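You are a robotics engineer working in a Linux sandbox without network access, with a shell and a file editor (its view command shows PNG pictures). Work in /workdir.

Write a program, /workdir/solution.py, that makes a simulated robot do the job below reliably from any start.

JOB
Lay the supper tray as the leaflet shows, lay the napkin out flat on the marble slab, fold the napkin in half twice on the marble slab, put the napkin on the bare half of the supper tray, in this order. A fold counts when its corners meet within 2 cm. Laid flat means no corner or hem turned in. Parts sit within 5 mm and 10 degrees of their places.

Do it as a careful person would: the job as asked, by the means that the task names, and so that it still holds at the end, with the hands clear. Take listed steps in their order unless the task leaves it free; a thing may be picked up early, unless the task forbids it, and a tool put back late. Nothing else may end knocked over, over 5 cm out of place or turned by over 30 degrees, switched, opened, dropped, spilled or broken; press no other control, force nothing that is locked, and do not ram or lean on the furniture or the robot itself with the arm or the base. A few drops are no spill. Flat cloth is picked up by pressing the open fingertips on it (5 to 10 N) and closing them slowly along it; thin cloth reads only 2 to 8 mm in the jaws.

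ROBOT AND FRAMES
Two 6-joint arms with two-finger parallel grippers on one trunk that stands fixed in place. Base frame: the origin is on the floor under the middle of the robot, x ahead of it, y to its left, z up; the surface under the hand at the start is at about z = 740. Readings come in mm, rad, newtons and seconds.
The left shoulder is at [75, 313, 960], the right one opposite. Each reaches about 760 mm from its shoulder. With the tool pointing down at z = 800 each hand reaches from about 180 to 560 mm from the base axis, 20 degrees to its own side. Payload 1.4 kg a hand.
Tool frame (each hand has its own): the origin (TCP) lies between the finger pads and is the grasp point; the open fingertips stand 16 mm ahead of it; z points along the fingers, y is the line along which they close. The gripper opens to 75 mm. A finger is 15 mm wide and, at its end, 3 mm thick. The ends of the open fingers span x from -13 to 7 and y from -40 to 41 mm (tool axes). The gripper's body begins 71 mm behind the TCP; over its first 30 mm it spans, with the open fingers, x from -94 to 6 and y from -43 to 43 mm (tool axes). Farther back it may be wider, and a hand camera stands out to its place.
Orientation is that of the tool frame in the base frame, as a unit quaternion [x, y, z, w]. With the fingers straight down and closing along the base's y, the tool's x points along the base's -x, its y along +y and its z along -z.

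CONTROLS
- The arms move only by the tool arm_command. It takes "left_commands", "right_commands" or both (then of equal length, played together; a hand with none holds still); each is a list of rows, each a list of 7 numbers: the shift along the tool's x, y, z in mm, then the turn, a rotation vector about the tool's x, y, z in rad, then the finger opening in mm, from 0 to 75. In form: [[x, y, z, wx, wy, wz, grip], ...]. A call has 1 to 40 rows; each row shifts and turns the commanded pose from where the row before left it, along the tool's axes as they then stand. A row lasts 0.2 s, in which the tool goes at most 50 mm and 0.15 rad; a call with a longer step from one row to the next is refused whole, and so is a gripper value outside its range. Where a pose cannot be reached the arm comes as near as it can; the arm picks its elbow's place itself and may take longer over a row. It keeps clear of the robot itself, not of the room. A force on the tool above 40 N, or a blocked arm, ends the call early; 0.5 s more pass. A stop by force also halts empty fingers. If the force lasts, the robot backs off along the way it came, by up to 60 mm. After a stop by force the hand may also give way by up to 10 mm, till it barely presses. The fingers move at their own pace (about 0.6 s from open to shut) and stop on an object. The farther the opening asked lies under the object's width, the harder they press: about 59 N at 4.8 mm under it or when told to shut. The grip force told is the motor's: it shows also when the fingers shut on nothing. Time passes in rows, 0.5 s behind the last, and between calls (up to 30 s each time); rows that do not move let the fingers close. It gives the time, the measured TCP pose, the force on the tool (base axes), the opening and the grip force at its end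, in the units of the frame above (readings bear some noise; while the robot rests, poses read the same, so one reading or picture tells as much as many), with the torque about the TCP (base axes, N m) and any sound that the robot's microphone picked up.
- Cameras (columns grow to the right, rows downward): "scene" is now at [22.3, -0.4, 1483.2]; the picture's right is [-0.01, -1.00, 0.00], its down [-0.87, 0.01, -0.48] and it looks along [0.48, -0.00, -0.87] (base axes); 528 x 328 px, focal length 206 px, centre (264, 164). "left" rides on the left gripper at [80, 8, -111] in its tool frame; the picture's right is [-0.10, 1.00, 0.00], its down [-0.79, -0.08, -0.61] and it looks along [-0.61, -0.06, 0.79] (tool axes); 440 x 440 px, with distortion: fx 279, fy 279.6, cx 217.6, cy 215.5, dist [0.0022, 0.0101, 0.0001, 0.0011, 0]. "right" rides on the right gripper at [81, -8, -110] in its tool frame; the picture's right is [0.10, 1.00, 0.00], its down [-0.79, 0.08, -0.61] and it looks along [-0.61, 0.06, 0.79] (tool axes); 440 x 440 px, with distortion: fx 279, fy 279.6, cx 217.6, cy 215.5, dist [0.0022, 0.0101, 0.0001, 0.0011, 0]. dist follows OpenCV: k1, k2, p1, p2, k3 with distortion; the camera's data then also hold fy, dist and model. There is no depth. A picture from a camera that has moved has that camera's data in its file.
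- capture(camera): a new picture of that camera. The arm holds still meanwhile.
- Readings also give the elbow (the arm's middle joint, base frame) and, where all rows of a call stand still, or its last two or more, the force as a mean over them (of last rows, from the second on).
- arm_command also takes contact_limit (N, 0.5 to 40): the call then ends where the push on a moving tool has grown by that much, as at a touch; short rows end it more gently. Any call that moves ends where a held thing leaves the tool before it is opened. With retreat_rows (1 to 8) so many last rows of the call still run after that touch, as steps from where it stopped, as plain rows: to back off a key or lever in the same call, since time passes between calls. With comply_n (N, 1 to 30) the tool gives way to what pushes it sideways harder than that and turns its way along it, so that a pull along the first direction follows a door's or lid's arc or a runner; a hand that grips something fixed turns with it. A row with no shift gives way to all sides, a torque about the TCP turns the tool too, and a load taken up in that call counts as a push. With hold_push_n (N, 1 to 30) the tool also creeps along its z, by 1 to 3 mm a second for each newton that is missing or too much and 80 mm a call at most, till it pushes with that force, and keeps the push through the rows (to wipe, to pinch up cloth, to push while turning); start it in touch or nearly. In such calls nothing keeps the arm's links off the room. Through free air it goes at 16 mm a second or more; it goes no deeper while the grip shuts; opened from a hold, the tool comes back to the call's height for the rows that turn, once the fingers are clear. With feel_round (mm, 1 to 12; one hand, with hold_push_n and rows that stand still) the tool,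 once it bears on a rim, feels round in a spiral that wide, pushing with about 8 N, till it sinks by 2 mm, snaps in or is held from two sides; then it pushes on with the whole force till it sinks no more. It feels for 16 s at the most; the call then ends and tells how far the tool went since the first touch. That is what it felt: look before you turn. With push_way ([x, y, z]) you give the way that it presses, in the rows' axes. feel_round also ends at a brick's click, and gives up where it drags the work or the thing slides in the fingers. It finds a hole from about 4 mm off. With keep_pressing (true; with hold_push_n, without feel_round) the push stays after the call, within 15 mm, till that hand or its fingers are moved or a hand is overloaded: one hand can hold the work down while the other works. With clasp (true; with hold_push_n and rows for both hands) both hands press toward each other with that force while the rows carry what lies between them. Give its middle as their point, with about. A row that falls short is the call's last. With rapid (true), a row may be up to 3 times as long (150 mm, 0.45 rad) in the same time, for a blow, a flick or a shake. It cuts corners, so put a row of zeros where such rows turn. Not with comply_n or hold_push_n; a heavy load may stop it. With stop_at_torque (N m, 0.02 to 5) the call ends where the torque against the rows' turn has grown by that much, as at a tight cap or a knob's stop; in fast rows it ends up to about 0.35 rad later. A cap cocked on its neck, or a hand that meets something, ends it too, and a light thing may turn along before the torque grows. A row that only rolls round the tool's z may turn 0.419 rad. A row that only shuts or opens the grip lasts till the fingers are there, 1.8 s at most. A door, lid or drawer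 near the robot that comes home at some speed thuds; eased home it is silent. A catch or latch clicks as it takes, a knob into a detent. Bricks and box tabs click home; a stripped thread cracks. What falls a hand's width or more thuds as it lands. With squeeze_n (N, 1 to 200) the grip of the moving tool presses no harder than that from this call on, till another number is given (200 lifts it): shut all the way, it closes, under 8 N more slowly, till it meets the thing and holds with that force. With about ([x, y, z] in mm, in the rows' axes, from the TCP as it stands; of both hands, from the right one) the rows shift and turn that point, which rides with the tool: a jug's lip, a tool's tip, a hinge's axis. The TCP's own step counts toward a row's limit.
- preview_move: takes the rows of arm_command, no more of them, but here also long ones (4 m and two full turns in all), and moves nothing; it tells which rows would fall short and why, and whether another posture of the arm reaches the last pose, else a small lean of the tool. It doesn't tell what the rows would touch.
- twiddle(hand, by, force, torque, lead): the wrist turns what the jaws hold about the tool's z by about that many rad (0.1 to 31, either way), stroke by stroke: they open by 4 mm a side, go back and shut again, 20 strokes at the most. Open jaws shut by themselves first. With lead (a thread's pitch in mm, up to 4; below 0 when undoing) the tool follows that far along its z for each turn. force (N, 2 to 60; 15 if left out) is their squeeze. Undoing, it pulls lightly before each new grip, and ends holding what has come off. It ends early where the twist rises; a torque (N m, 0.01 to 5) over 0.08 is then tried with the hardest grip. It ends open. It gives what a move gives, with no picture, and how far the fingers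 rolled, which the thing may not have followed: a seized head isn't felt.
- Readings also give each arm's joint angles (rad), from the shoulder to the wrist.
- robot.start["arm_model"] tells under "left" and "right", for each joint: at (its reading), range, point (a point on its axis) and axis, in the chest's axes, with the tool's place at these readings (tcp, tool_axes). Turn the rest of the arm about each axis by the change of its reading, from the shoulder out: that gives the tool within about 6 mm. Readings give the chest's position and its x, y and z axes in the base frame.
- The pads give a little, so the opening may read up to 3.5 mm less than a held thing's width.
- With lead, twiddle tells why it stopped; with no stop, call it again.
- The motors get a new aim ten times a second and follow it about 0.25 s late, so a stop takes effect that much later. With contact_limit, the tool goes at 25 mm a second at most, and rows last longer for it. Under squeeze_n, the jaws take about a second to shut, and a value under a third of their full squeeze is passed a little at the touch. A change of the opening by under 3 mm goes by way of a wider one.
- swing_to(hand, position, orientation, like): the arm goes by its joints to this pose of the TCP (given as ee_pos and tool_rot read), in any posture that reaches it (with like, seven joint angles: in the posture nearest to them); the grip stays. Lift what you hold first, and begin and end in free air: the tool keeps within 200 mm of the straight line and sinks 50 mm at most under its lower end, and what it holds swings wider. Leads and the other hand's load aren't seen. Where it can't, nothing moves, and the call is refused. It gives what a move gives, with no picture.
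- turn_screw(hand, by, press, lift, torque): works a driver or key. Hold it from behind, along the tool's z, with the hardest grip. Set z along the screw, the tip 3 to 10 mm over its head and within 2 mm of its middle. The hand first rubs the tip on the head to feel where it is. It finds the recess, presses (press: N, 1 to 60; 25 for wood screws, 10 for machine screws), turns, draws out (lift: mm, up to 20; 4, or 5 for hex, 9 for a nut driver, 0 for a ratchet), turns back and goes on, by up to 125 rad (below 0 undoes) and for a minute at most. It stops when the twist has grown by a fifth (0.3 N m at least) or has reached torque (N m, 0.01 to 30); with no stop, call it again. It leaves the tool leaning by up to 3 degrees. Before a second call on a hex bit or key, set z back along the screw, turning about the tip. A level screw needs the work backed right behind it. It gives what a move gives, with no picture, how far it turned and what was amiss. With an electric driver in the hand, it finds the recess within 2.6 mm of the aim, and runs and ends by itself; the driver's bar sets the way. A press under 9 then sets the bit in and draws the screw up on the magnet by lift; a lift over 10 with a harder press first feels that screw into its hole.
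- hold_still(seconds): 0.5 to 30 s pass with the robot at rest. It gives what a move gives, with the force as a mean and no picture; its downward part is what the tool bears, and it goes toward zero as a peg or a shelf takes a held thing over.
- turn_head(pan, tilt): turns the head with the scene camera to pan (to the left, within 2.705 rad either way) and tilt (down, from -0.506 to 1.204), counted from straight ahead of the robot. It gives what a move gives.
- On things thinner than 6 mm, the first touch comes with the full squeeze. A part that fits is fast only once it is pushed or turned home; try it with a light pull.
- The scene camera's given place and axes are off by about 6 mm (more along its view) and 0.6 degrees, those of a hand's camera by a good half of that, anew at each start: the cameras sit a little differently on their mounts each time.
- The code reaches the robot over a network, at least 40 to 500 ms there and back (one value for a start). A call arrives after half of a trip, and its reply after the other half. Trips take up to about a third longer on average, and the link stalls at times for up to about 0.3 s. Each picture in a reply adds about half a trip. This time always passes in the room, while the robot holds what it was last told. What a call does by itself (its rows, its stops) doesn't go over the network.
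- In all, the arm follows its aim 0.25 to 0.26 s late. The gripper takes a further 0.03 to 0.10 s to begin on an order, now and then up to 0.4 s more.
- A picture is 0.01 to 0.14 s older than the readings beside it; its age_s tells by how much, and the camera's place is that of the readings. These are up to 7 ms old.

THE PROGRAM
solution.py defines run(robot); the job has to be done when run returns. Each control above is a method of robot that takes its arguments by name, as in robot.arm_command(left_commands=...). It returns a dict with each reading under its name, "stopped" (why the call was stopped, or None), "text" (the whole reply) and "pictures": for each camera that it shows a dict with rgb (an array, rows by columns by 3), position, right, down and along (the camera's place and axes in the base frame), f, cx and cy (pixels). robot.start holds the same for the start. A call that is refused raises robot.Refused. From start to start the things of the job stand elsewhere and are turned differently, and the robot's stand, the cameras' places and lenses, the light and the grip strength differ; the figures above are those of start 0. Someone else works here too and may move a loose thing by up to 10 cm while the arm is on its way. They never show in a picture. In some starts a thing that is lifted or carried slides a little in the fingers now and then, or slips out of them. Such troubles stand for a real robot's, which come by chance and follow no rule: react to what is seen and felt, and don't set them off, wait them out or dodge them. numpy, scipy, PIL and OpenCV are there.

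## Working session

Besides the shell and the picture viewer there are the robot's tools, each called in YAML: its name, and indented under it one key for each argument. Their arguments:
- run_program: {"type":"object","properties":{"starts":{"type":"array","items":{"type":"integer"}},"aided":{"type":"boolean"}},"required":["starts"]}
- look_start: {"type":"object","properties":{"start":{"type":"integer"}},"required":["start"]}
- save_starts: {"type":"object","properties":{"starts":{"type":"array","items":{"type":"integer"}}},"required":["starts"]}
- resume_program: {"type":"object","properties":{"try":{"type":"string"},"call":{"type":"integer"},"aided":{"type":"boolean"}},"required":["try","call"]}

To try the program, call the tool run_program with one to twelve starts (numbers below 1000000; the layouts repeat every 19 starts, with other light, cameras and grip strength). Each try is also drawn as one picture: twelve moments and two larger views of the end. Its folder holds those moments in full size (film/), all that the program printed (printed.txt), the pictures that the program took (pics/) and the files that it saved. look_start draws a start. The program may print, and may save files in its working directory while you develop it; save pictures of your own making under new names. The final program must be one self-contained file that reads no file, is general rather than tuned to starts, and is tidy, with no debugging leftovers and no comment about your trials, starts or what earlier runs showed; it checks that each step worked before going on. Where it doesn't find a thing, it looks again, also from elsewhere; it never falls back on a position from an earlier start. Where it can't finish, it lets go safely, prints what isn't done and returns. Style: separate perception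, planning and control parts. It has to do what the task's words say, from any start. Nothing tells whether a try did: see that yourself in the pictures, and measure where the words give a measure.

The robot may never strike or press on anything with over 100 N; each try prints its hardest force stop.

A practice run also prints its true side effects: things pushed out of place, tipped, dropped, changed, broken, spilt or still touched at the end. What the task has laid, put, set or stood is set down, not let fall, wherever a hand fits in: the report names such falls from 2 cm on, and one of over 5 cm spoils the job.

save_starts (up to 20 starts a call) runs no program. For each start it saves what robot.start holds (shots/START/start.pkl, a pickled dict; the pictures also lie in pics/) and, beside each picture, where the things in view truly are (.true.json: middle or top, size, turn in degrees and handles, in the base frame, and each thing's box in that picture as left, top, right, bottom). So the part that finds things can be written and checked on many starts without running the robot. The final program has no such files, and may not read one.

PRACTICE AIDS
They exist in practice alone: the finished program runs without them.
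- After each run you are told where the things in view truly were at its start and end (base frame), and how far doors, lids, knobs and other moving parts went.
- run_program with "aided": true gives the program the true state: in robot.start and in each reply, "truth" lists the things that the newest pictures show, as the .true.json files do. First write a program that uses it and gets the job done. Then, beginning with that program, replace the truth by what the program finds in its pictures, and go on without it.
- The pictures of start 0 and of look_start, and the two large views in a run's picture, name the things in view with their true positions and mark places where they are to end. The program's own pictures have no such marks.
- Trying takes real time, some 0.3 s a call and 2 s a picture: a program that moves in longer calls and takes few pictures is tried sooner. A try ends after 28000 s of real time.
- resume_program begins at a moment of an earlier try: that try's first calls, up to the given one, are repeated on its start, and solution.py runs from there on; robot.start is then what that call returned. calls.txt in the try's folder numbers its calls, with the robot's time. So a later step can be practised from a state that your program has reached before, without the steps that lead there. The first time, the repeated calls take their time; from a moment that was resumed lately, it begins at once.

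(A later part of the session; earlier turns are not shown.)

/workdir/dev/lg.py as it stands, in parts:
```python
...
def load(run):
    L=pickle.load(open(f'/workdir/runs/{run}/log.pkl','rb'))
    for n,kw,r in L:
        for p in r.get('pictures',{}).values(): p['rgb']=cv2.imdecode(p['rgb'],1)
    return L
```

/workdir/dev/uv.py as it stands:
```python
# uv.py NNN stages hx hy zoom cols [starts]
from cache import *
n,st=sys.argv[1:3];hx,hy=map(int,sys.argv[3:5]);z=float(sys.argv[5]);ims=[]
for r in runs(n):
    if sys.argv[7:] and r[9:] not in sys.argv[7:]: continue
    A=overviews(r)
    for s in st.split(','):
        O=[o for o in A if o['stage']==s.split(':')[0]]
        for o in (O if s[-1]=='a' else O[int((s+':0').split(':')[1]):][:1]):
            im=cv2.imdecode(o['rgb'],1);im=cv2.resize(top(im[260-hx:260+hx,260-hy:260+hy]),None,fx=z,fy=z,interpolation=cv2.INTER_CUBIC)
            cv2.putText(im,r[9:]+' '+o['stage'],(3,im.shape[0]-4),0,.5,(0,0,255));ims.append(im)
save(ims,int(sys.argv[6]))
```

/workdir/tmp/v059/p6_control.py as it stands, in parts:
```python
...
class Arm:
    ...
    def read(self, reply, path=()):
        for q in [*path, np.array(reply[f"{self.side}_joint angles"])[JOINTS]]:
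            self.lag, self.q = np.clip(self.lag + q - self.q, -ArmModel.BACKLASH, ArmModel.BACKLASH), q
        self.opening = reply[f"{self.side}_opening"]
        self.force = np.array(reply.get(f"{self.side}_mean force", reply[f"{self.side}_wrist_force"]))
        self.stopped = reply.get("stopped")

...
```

View /workdir/tmp/a.png

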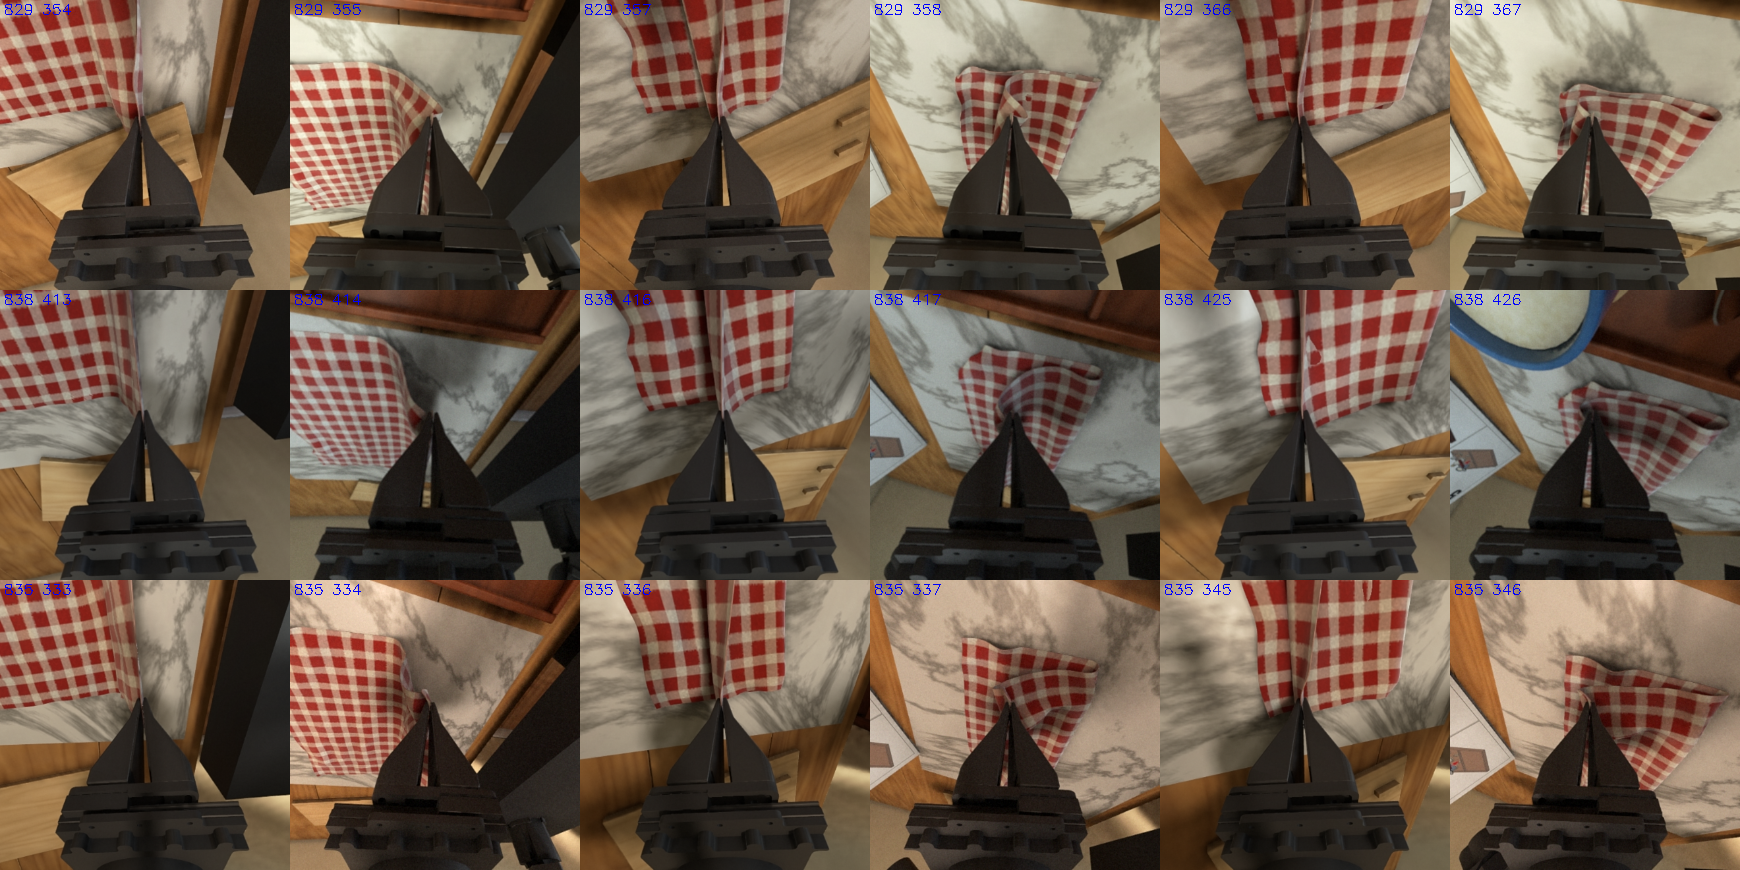

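```bash
cd /workdir && sed -n '/    def motion/,/^class Weave/p' dev/p3_napkin.py; sed -n '/def let_slip/,/^    def [a-k]/p' dev/p7_hands.py | head -30; for s in 829 838 835 831; do sed -n '/STAGE flat/,/STAGE fold1/p' runs/059_start$s/out.txt | grep -v "^[0-9]* *$" | cut -c1-130 | grep -E "miss|pinch|over|seen" | sed "s/^/$s /"; done; cat > dev/t_x3.py <<'E'
import pickle,sys,numpy as np,cv2,re
ims=[]
for s in sys.argv[2:]:
    d=f'/workdir/runs/{sys.argv[1]}_start{s}/'
    L=[l for l in pickle.load(open(d+'log.pkl','rb')) if not l[0].startswith('note')]
    t=open(d+'out.txt').read().split('STAGE flat')[-1].split('STAGE fold1')[0]
    for m in re.finditer(r'^(\d+) miss (\[.*?\])',t,re.M):
        for k in (int(m[1])-1,int(m[1])):
            im=cv2.imdecode(list(L[k][2]['pictures'].values())[0]['rgb'],1)[:250,60:420,::-1].copy()
            im=cv2.resize(im,None,fx=.8,fy=.8,interpolation=cv2.INTER_AREA);cv2.putText(im,f'{s} {k} {m[2]}',(5,190),0,.55,(0,255,0),2);ims.append(im)
while len(ims)%6: ims.append(ims[0]*0)
cv2.imwrite('/workdir/tmp/a.png',np.vstack([np.hstack(ims[i:i+6]) for i in range(0,len(ims),6)]))
E
python3 dev/t_x3.py 059 829 838 831 833 828
```

```text
    def motion(self, views, ahead, spin, shift, reach=11):
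        """Renews the turn and shift that the cloth has made, by its checks and its edge, within reach of the known one."""
        glimpses = [self.glimpse(view, ahead, spin, shift) for view in views]
        glimpses = [(places, shades) for places, shades in glimpses if len(places) > 240]
        if not glimpses:
            return spin, shift
        pivot, best = np.vstack([places for places, _ in glimpses]).mean(0), np.zeros(3)
        for steps, count in (([3.6, 3.6, 0.015 + reach / 3000], int(reach / 3.6)), ([0.6, 0.6, 0.005], 3)):
            tried = best + np.array(combinations(*[np.arange(-n, n + 1) for n in (count, count, 4)])).T * steps
            best = tried[sum(self.misfit(*glimpse, pivot, tried) for glimpse in glimpses).argmin()]
        more = about(UP, best[2])
        return spin @ more, shift + spin @ (pivot + at_height(best, 0) - more @ pivot)

    def overshoot(self, view, corner, forward, side, margins):
        """How far forward and inward of a lower corner the held layer's corner would end; NaN if that isn't plain.

        side is 1 for a left corner, -1 for a right one; margins lie between the last checks and the two hems.
        The checks leave whole pitches open; the places of the fold and the side, and the layer's turn, settle these."""
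        axes, middle = np.array([forward, side * np.cross(forward, UP), UP]), np.array([-87, 45, 9])
        local = Grid([-100, -85], [35, 30]).points(0)
        points = corner + (middle + local) @ axes
        red, seen = redness_at(view, points)
        cloth = self.cover([view], red, points, 1)
        inner = (cv2.erode(cloth & seen, disc(5)) > 0) & (local[..., :2] > [-35, -30]).all(-1)
        eye = axes @ (view.place - corner) - middle
        if inner.sum() < 1500 or abs(eye[0]) > 1.15 * eye[2]:
            P('blind', inner.sum())  #D
            return np.full(2, np.nan)
        fold, hem = middle[:2] + local[0, 0, :2] + [first_row(cloth[:, 55:], seen[:, 55:]), first_row(cloth[67:117].T, seen[67:117].T)]
        plain, offsets, (_, turned) = np.transpose([stripes(local[inner], cloth_shade(red[inner]), angle) for angle in (0, np.pi / 2)])
        rough = np.array([1.7 * (fold + FOLDED_WIDTH + side), 90 * turned + 0.75 * np.nan_to_num(hem)])
        fine = wrap(middle[:2] + offsets + margins * [1, -1] - [0, middle[0] * turned] - rough, CHECK_PITCH)
        P('over', np.round(rough + fine), 'rough', np.round(rough), 'turns', np.degrees([_, turned]), np.round(100 * plain))  #D
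        return rough + fine * (1 - (2 * fine / CHECK_PITCH) ** 6 if plain.min() > 0.15 else np.nan)


class Weave:
    def let_slip(self, arms, ahead):
        """Opens while the hind finger stays where it is, and rises so that the held hem is tipped forward."""
        plog('landed', tp(arms), [np.round(a.axes()[:, 2][:2] * 100).astype(int).tolist() + [yaw_of(a)] for a in arms])  #D
        lean = np.abs([arm.axes()[2, 1:2] for arm in arms])
        self.glide(arms, [18 * ahead + 15 * lean * UP], 3, [6, 12, 18, 24, 30])
        plog('opened')  #D
        clear = 20 * lean ** 3 * ahead
        self.glide(arms, [clear + 4 * ahead + 14 * (1 - lean ** 3) * UP, clear + 16 * ahead + 30 * UP, clear + 55 * UP], 8)
        plog('risen')  #D

    def smooth(self, arms, wishes, track=STROKE, force=5.0):
        """One fingertip pins the cloth while the other strokes away from it and lays over what stands up."""
        self.rub(arms, self.plan_touches(arms, [(*wish, None) for wish in wishes], track, 6), force)
        self.glide(arms, [20 * UP, 55 * UP - 20 * wishes[0][1]], 12, max(track[-1, 3], 11))
829 352 pinch [(1.6, 86, 0), (1.6, 90, 5)] [266 330  12 257  78  11]
829 367 over [19. -3.] rough [24.  4.] turns [1. 5.] [35. 47.]
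829 367 over [ 35. -22.] rough [ 27. -24.] turns [  4. -13.] [49. 33.]
829 367 miss [17. 26.] [462 368  21 449 105  20]
829 383 over [14. -7.] rough [15. -1.] turns [-3.  2.] [42. 45.]
829 383 over [ 34. -21.] rough [ 27. -26.] turns [  5. -14.] [49. 34.]
829 383 miss [12. 26.] [448 374  20 443 107  23]
829 399 over [14. -3.] rough [15.  0.] turns [-3.  1.] [43. 44.]
829 399 over [ 27. -24.] rough [ 20. -29.] turns [  8. -16.] [48. 36.]
829 399 miss [12. 19.] [436 379  20 427 110  19]
829 415 over [ 6. -5.] rough [ 7. -3.] turns [-4.  1.] [40. 45.]
829 415 over [ 22. -23.] rough [ 19. -28.] turns [  5. -16.] [49. 35.]
829 415 miss [ 4. 14.] [428 380  20 425 110  16]
838 411 pinch [(1.8, 93, 0), (2.0, 92, 4)] [277 413  13 288 162  13]
838 426 over [ -6. -11.] rough [-7. -9.] turns [-5. -2.] [39. 48.]
838 426 over [ 18. -15.] rough [ 23. -21.] turns [  6. -11.] [46. 31.]
838 426 miss [-8. 10.] [449 443  20 446 180  19]
838 442 over [ -5. -10.] rough [-3. -7.] turns [-4. -2.] [41. 48.]
838 442 over [ 19. -15.] rough [ 26. -21.] turns [  6. -11.] [46. 32.]
838 442 miss [-7. 11.] [447 445  11 438 182  22]
838 451 over [-2. -7.] rough [-2. -4.] turns [-2.  0.] [42. 48.]
838 451 over [ 20. -17.] rough [ 22. -23.] turns [  4. -13.] [47. 31.]
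838 451 miss [-4. 12.] [457 445  13 439 184  22]
838 460 over [ 6. -9.] rough [ 7. -4.] turns [-2.  1.] [40. 46.]
838 460 over [ 26. -18.] rough [ 29. -22.] turns [  3. -13.] [49. 33.]
838 460 miss [ 4. 18.] [468 449  21 438 186  21]
835 330 pinch [(1.6, 97, -10), (1.8, 95, 0)] [263 340  13 291  91  11]
835 346 over [3. 0.] rough [-2.  2.] turns [-2.  2.] [38. 44.]
835 346 over [17. 28.] rough [20. 17.] turns [13. 11.] [43. 27.]
835 346 miss [1. 9.] [423 373  15 448 124  23]
835 363 over [ 0. -2.] rough [-5. -1.] turns [-2.  0.] [40. 45.]
835 363 over [15.  6.] rough [15. 15.] turns [11. 11.] [44. 25.]
835 363 miss [-2.  7.] [416 377  16 441 125  23]
831 335 pinch [(1.6, 94, 0), (1.6, 94, 4)] [269 377  12 286 126   8]
831 350 over [-5.  0.] rough [0. 2.] turns [-2.  1.] [44. 44.]
831 350 over [ -6. -22.] rough [  2. -17.] turns [-1. -8.] [46. 38.]
831 350 miss [ -7. -13.] [447 402  20 458 148  20]
831 359 over [28. -1.] rough [17.  1.] turns [-2.  0.] [46. 43.]
831 359 over [  6. -35.] rough [  7. -29.] turns [ -2. -12.] [47. 31.]
831 359 miss [19. -2.] [457 407  20 470 149  18]
831 375 over [-2.  1.] rough [5. 4.] turns [3. 5.] [45. 47.]
831 375 over [  3. -34.] rough [  7. -26.] turns [ -2. -10.] [47. 29.]
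831 375 miss [-4. -5.] [439 404  19 467 147  16]
831 384 over [ 1. -3.] rough [10.  1.] turns [1. 4.] [45. 46.]
831 384 over [  9. -40.] rough [  8. -35.] turns [  0. -16.] [46. 28.]
831 384 miss [1. 1.] [442 410  20 472 152  15]
```

View /workdir/tmp/a.png

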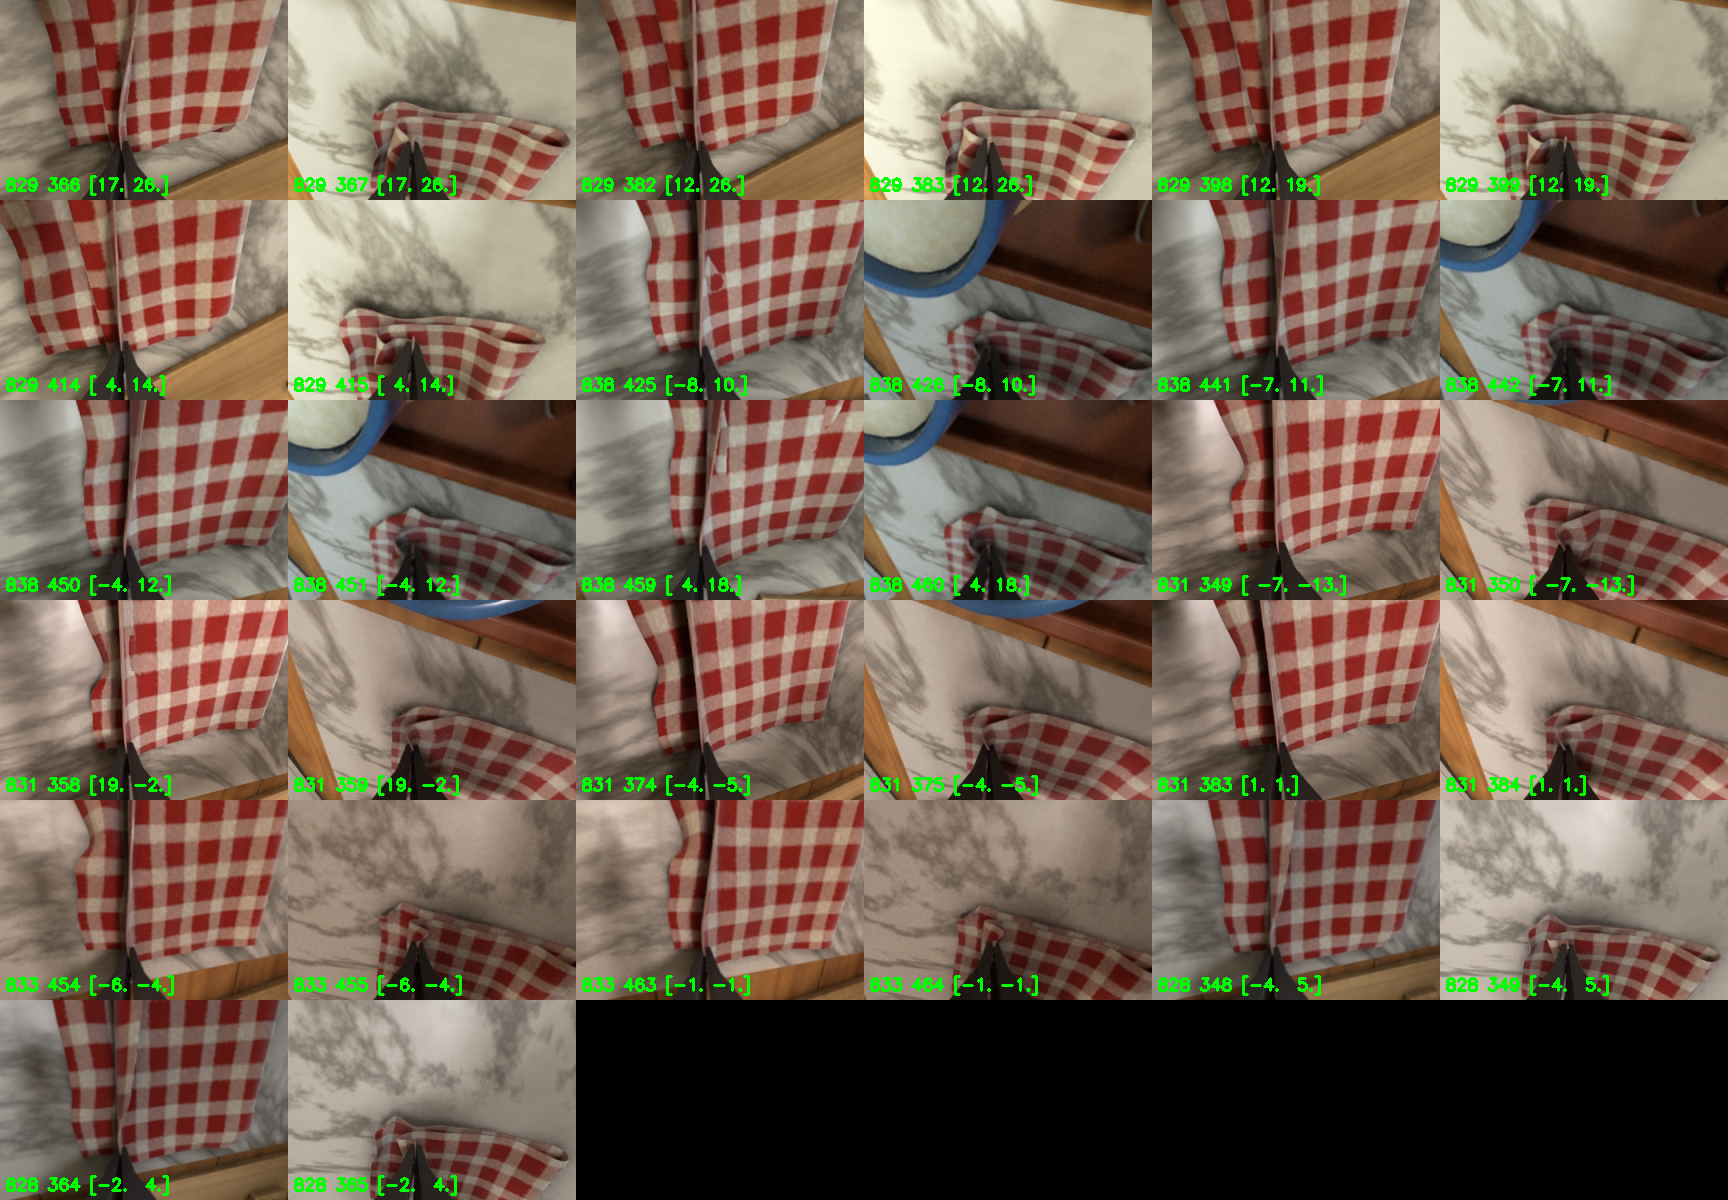

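```bash
cd /workdir; grep -E "LOOK|STEP|TROUBLE|pinch" runs/059_start838/out.txt | cut -c1-120 | sed 's/\[0 0 0 0 0 0 0 0 0 0 0 0\] 0 0//' | sed -n '8,32p'; for s in 828 829 830 831 833 834 835; do grep -B1 "STAGE flat" runs/059_start$s/out.txt | head -1 | cut -c1-80; done; sed -n '/def pinch/,/def let_slip/p' dev/p7_hands.py; sed -n 1,25p dev/p7_hands.py; sed -n '/def dents/,/def evenness/p' dev/p3_napkin.py; python3 dev/uv.py 059 flat 175 175 1.2 4; cp tmp/a.png tmp/b.png; python3 dev/uv.py 059 ironed 110 110 1.9 4; python3 -c "
import cv2,numpy as np
a,b=cv2.imread('tmp/b.png'),cv2.imread('tmp/a.png');b=cv2.resize(b,(a.shape[1],b.shape[0]*a.shape[1]//b.shape[1]));cv2.imwrite('tmp/a.png',cv2.resize(np.vstack([a,b]),None,fx=.85,fy=.85,interpolation=cv2.INTER_AREA))"
```

```text
269 STEP spread
278 pinch [(1.8, 2, 8), (1.5, -43, -9)] [539 230   4 286 219   9]
296 LOOK 0.97 [295 289 273 294] 143 [12 27  4  8  5  8  3  6]
296 STEP iron_corners
307 LOOK 0.97 [290 291 278 286] 143 [ 9 25  5 10  6  7  2  4]
307 STEP iron_corners
317 LOOK 0.97 [295 291 275 284] 144 [ 7 23  4 11  7  7  2  5]
317 STEP spread
326 TROUBLE the fingers closed on nothing [None, None]
340 LOOK 0.95 [295 285 274 283] 142 [10 25  4 14  4  8  2  9]
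340 STEP iron_corners
355 LOOK 0.97 [291 285 281 286] 143 [11 21  4  5  4  9  2  5]
355 STEP iron_corners
367 LOOK 0.97 [289 289 283 282] 144 [10 21  4  1  6  7  1  4]
367 STEP spread
376 TROUBLE the fingers closed on nothing [None, None]
390 LOOK 0.97 [285 292 283 285] 143 [10 21  6  5  4  7  2  4]
390 STEP iron_corners
402 LOOK 0.97 [285 294 285 280] 144 [11 20  5  3  7  6  2  3]
411 pinch [(1.8, 93, 0), (2.0, 92, 4)] [277 413  13 288 162  13]
476 LOOK 0.49 [142 279 141 298] 76 
482 pinch [(9.8, 14, 0)] [418 204  13]
482 TROUBLE the cloth is wedged between the fingertips [None, None]
493 LOOK 0.49 [146 281 135 298] 76 
499 pinch [(9.8, 8, 0)] [430 205  13]
327 LOOK 0.97 [288 285 282 291] 143 [12  9  4 12  3  2  2  9]
335 LOOK 0.96 [286 288 279 285] 144 [ 7 12  6 11  6  6  2  7]
350 LOOK 0.97 [293 280 275 294] 144 [ 8  4 10 13  4  7  3  8]
318 LOOK 0.97 [290 280 280 290] 143 [ 8  5  4 11  3  9  3  5]
421 LOOK 0.97 [283 282 287 290] 144 [ 8 11  8  4  2  6  2  4]
323 LOOK 0.96 [287 282 277 291] 144 [10  8  3 11  3  6  3  6]
313 LOOK 0.96 [285 279 280 289] 144 [13  5  4  2  5  8  3 11]
    def pinch(self, arms, plan, force=8.0):
        """Gives where the fingertips hold the cloth, and their axes."""
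        if not self.rub(arms, plan, force):
            raise Trouble("a hand was stopped")
        self.shift(arms, 12 * UP, 6)
        if not all(arm.holds() for arm in arms):
            raise Trouble("the fingers closed on nothing")
        return at_height([arm.tips() for arm in arms], TABLE_Z), [arm.axes() for arm in arms]

    def let_go(self, arms, ahead, height=9.0, length=40.0, pull=0.0):
        """Pulls on, opens and sweeps the held hem forward with the hind finger, so that it falls flat."""
        held = [(at_height(arm.tips(), TABLE_Z + height + 13 * abs(arm.axes()[2, 1])), arm.axes()) for arm in arms]
        for distances, grips in (([15], [0] * int(pull / 4) + [7, 14, 20, 26]), ([26, length], 26)):
            for arm in arms:
                arm.settle(2.5, 2)
            self.carry(arms, [[(point + (pull + d) * ahead, axes) for point, axes in held] for d in distances], 4, grips)
        self.glide(arms, [25 * UP, 60 * UP - 25 * ahead], 12)

    def let_slip(self, arms, ahead):


# ======================================================================================
# Control: both arms among the things on the table
# ======================================================================================

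class Hands:
    """Both arms; they keep clear of each other and of the solids."""

    LOW_THINGS = Box([400, 0, TABLE_Z], [900, 1500, 40])    # a hand that travels stays above this

    def __init__(self, robot):
        self.robot = robot
        self.both = self.left, self.right = [Arm(robot, "left"), Arm(robot, "right")]
        self.solids = []

    def other(self, arm):
        return self.right if arm is self.left else self.left

    def obstacles(self, arms):
        return [*self.solids, *[arm_solid(a.model, a.q, a.opening) for a in self.both if a not in arms]]

    def room(self, arm, opening, alone=False):
        solids = [self.LOW_THINGS, *self.obstacles(self.both if alone else [arm])]
        return lambda q: arm_clearance(arm.model, q, opening, solids, arm.load)
    def dents(self):
        """How far the outline stays from each corner of the weave, and from each of its hems."""
        rim = np.array([[self.weave.place(at) for at in row] for row in np.linspace(self.weave.corners, np.roll(self.weave.corners, -1, 0), 13)])
        gaps = norm(rim[:, :, None] - self.outline).min(-1)
        return gaps[0], gaps[2:-2].max(0)

    def sides(self):
        frame = self.frame()
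        return norm(np.roll(frame, -1, 0) - frame)

    def is_spread(self):
        return self.weave.is_whole() and self.dents()[1].max() < 14 and self.sides()[0] > 275

    def evenness(self, corner, *distances):
```

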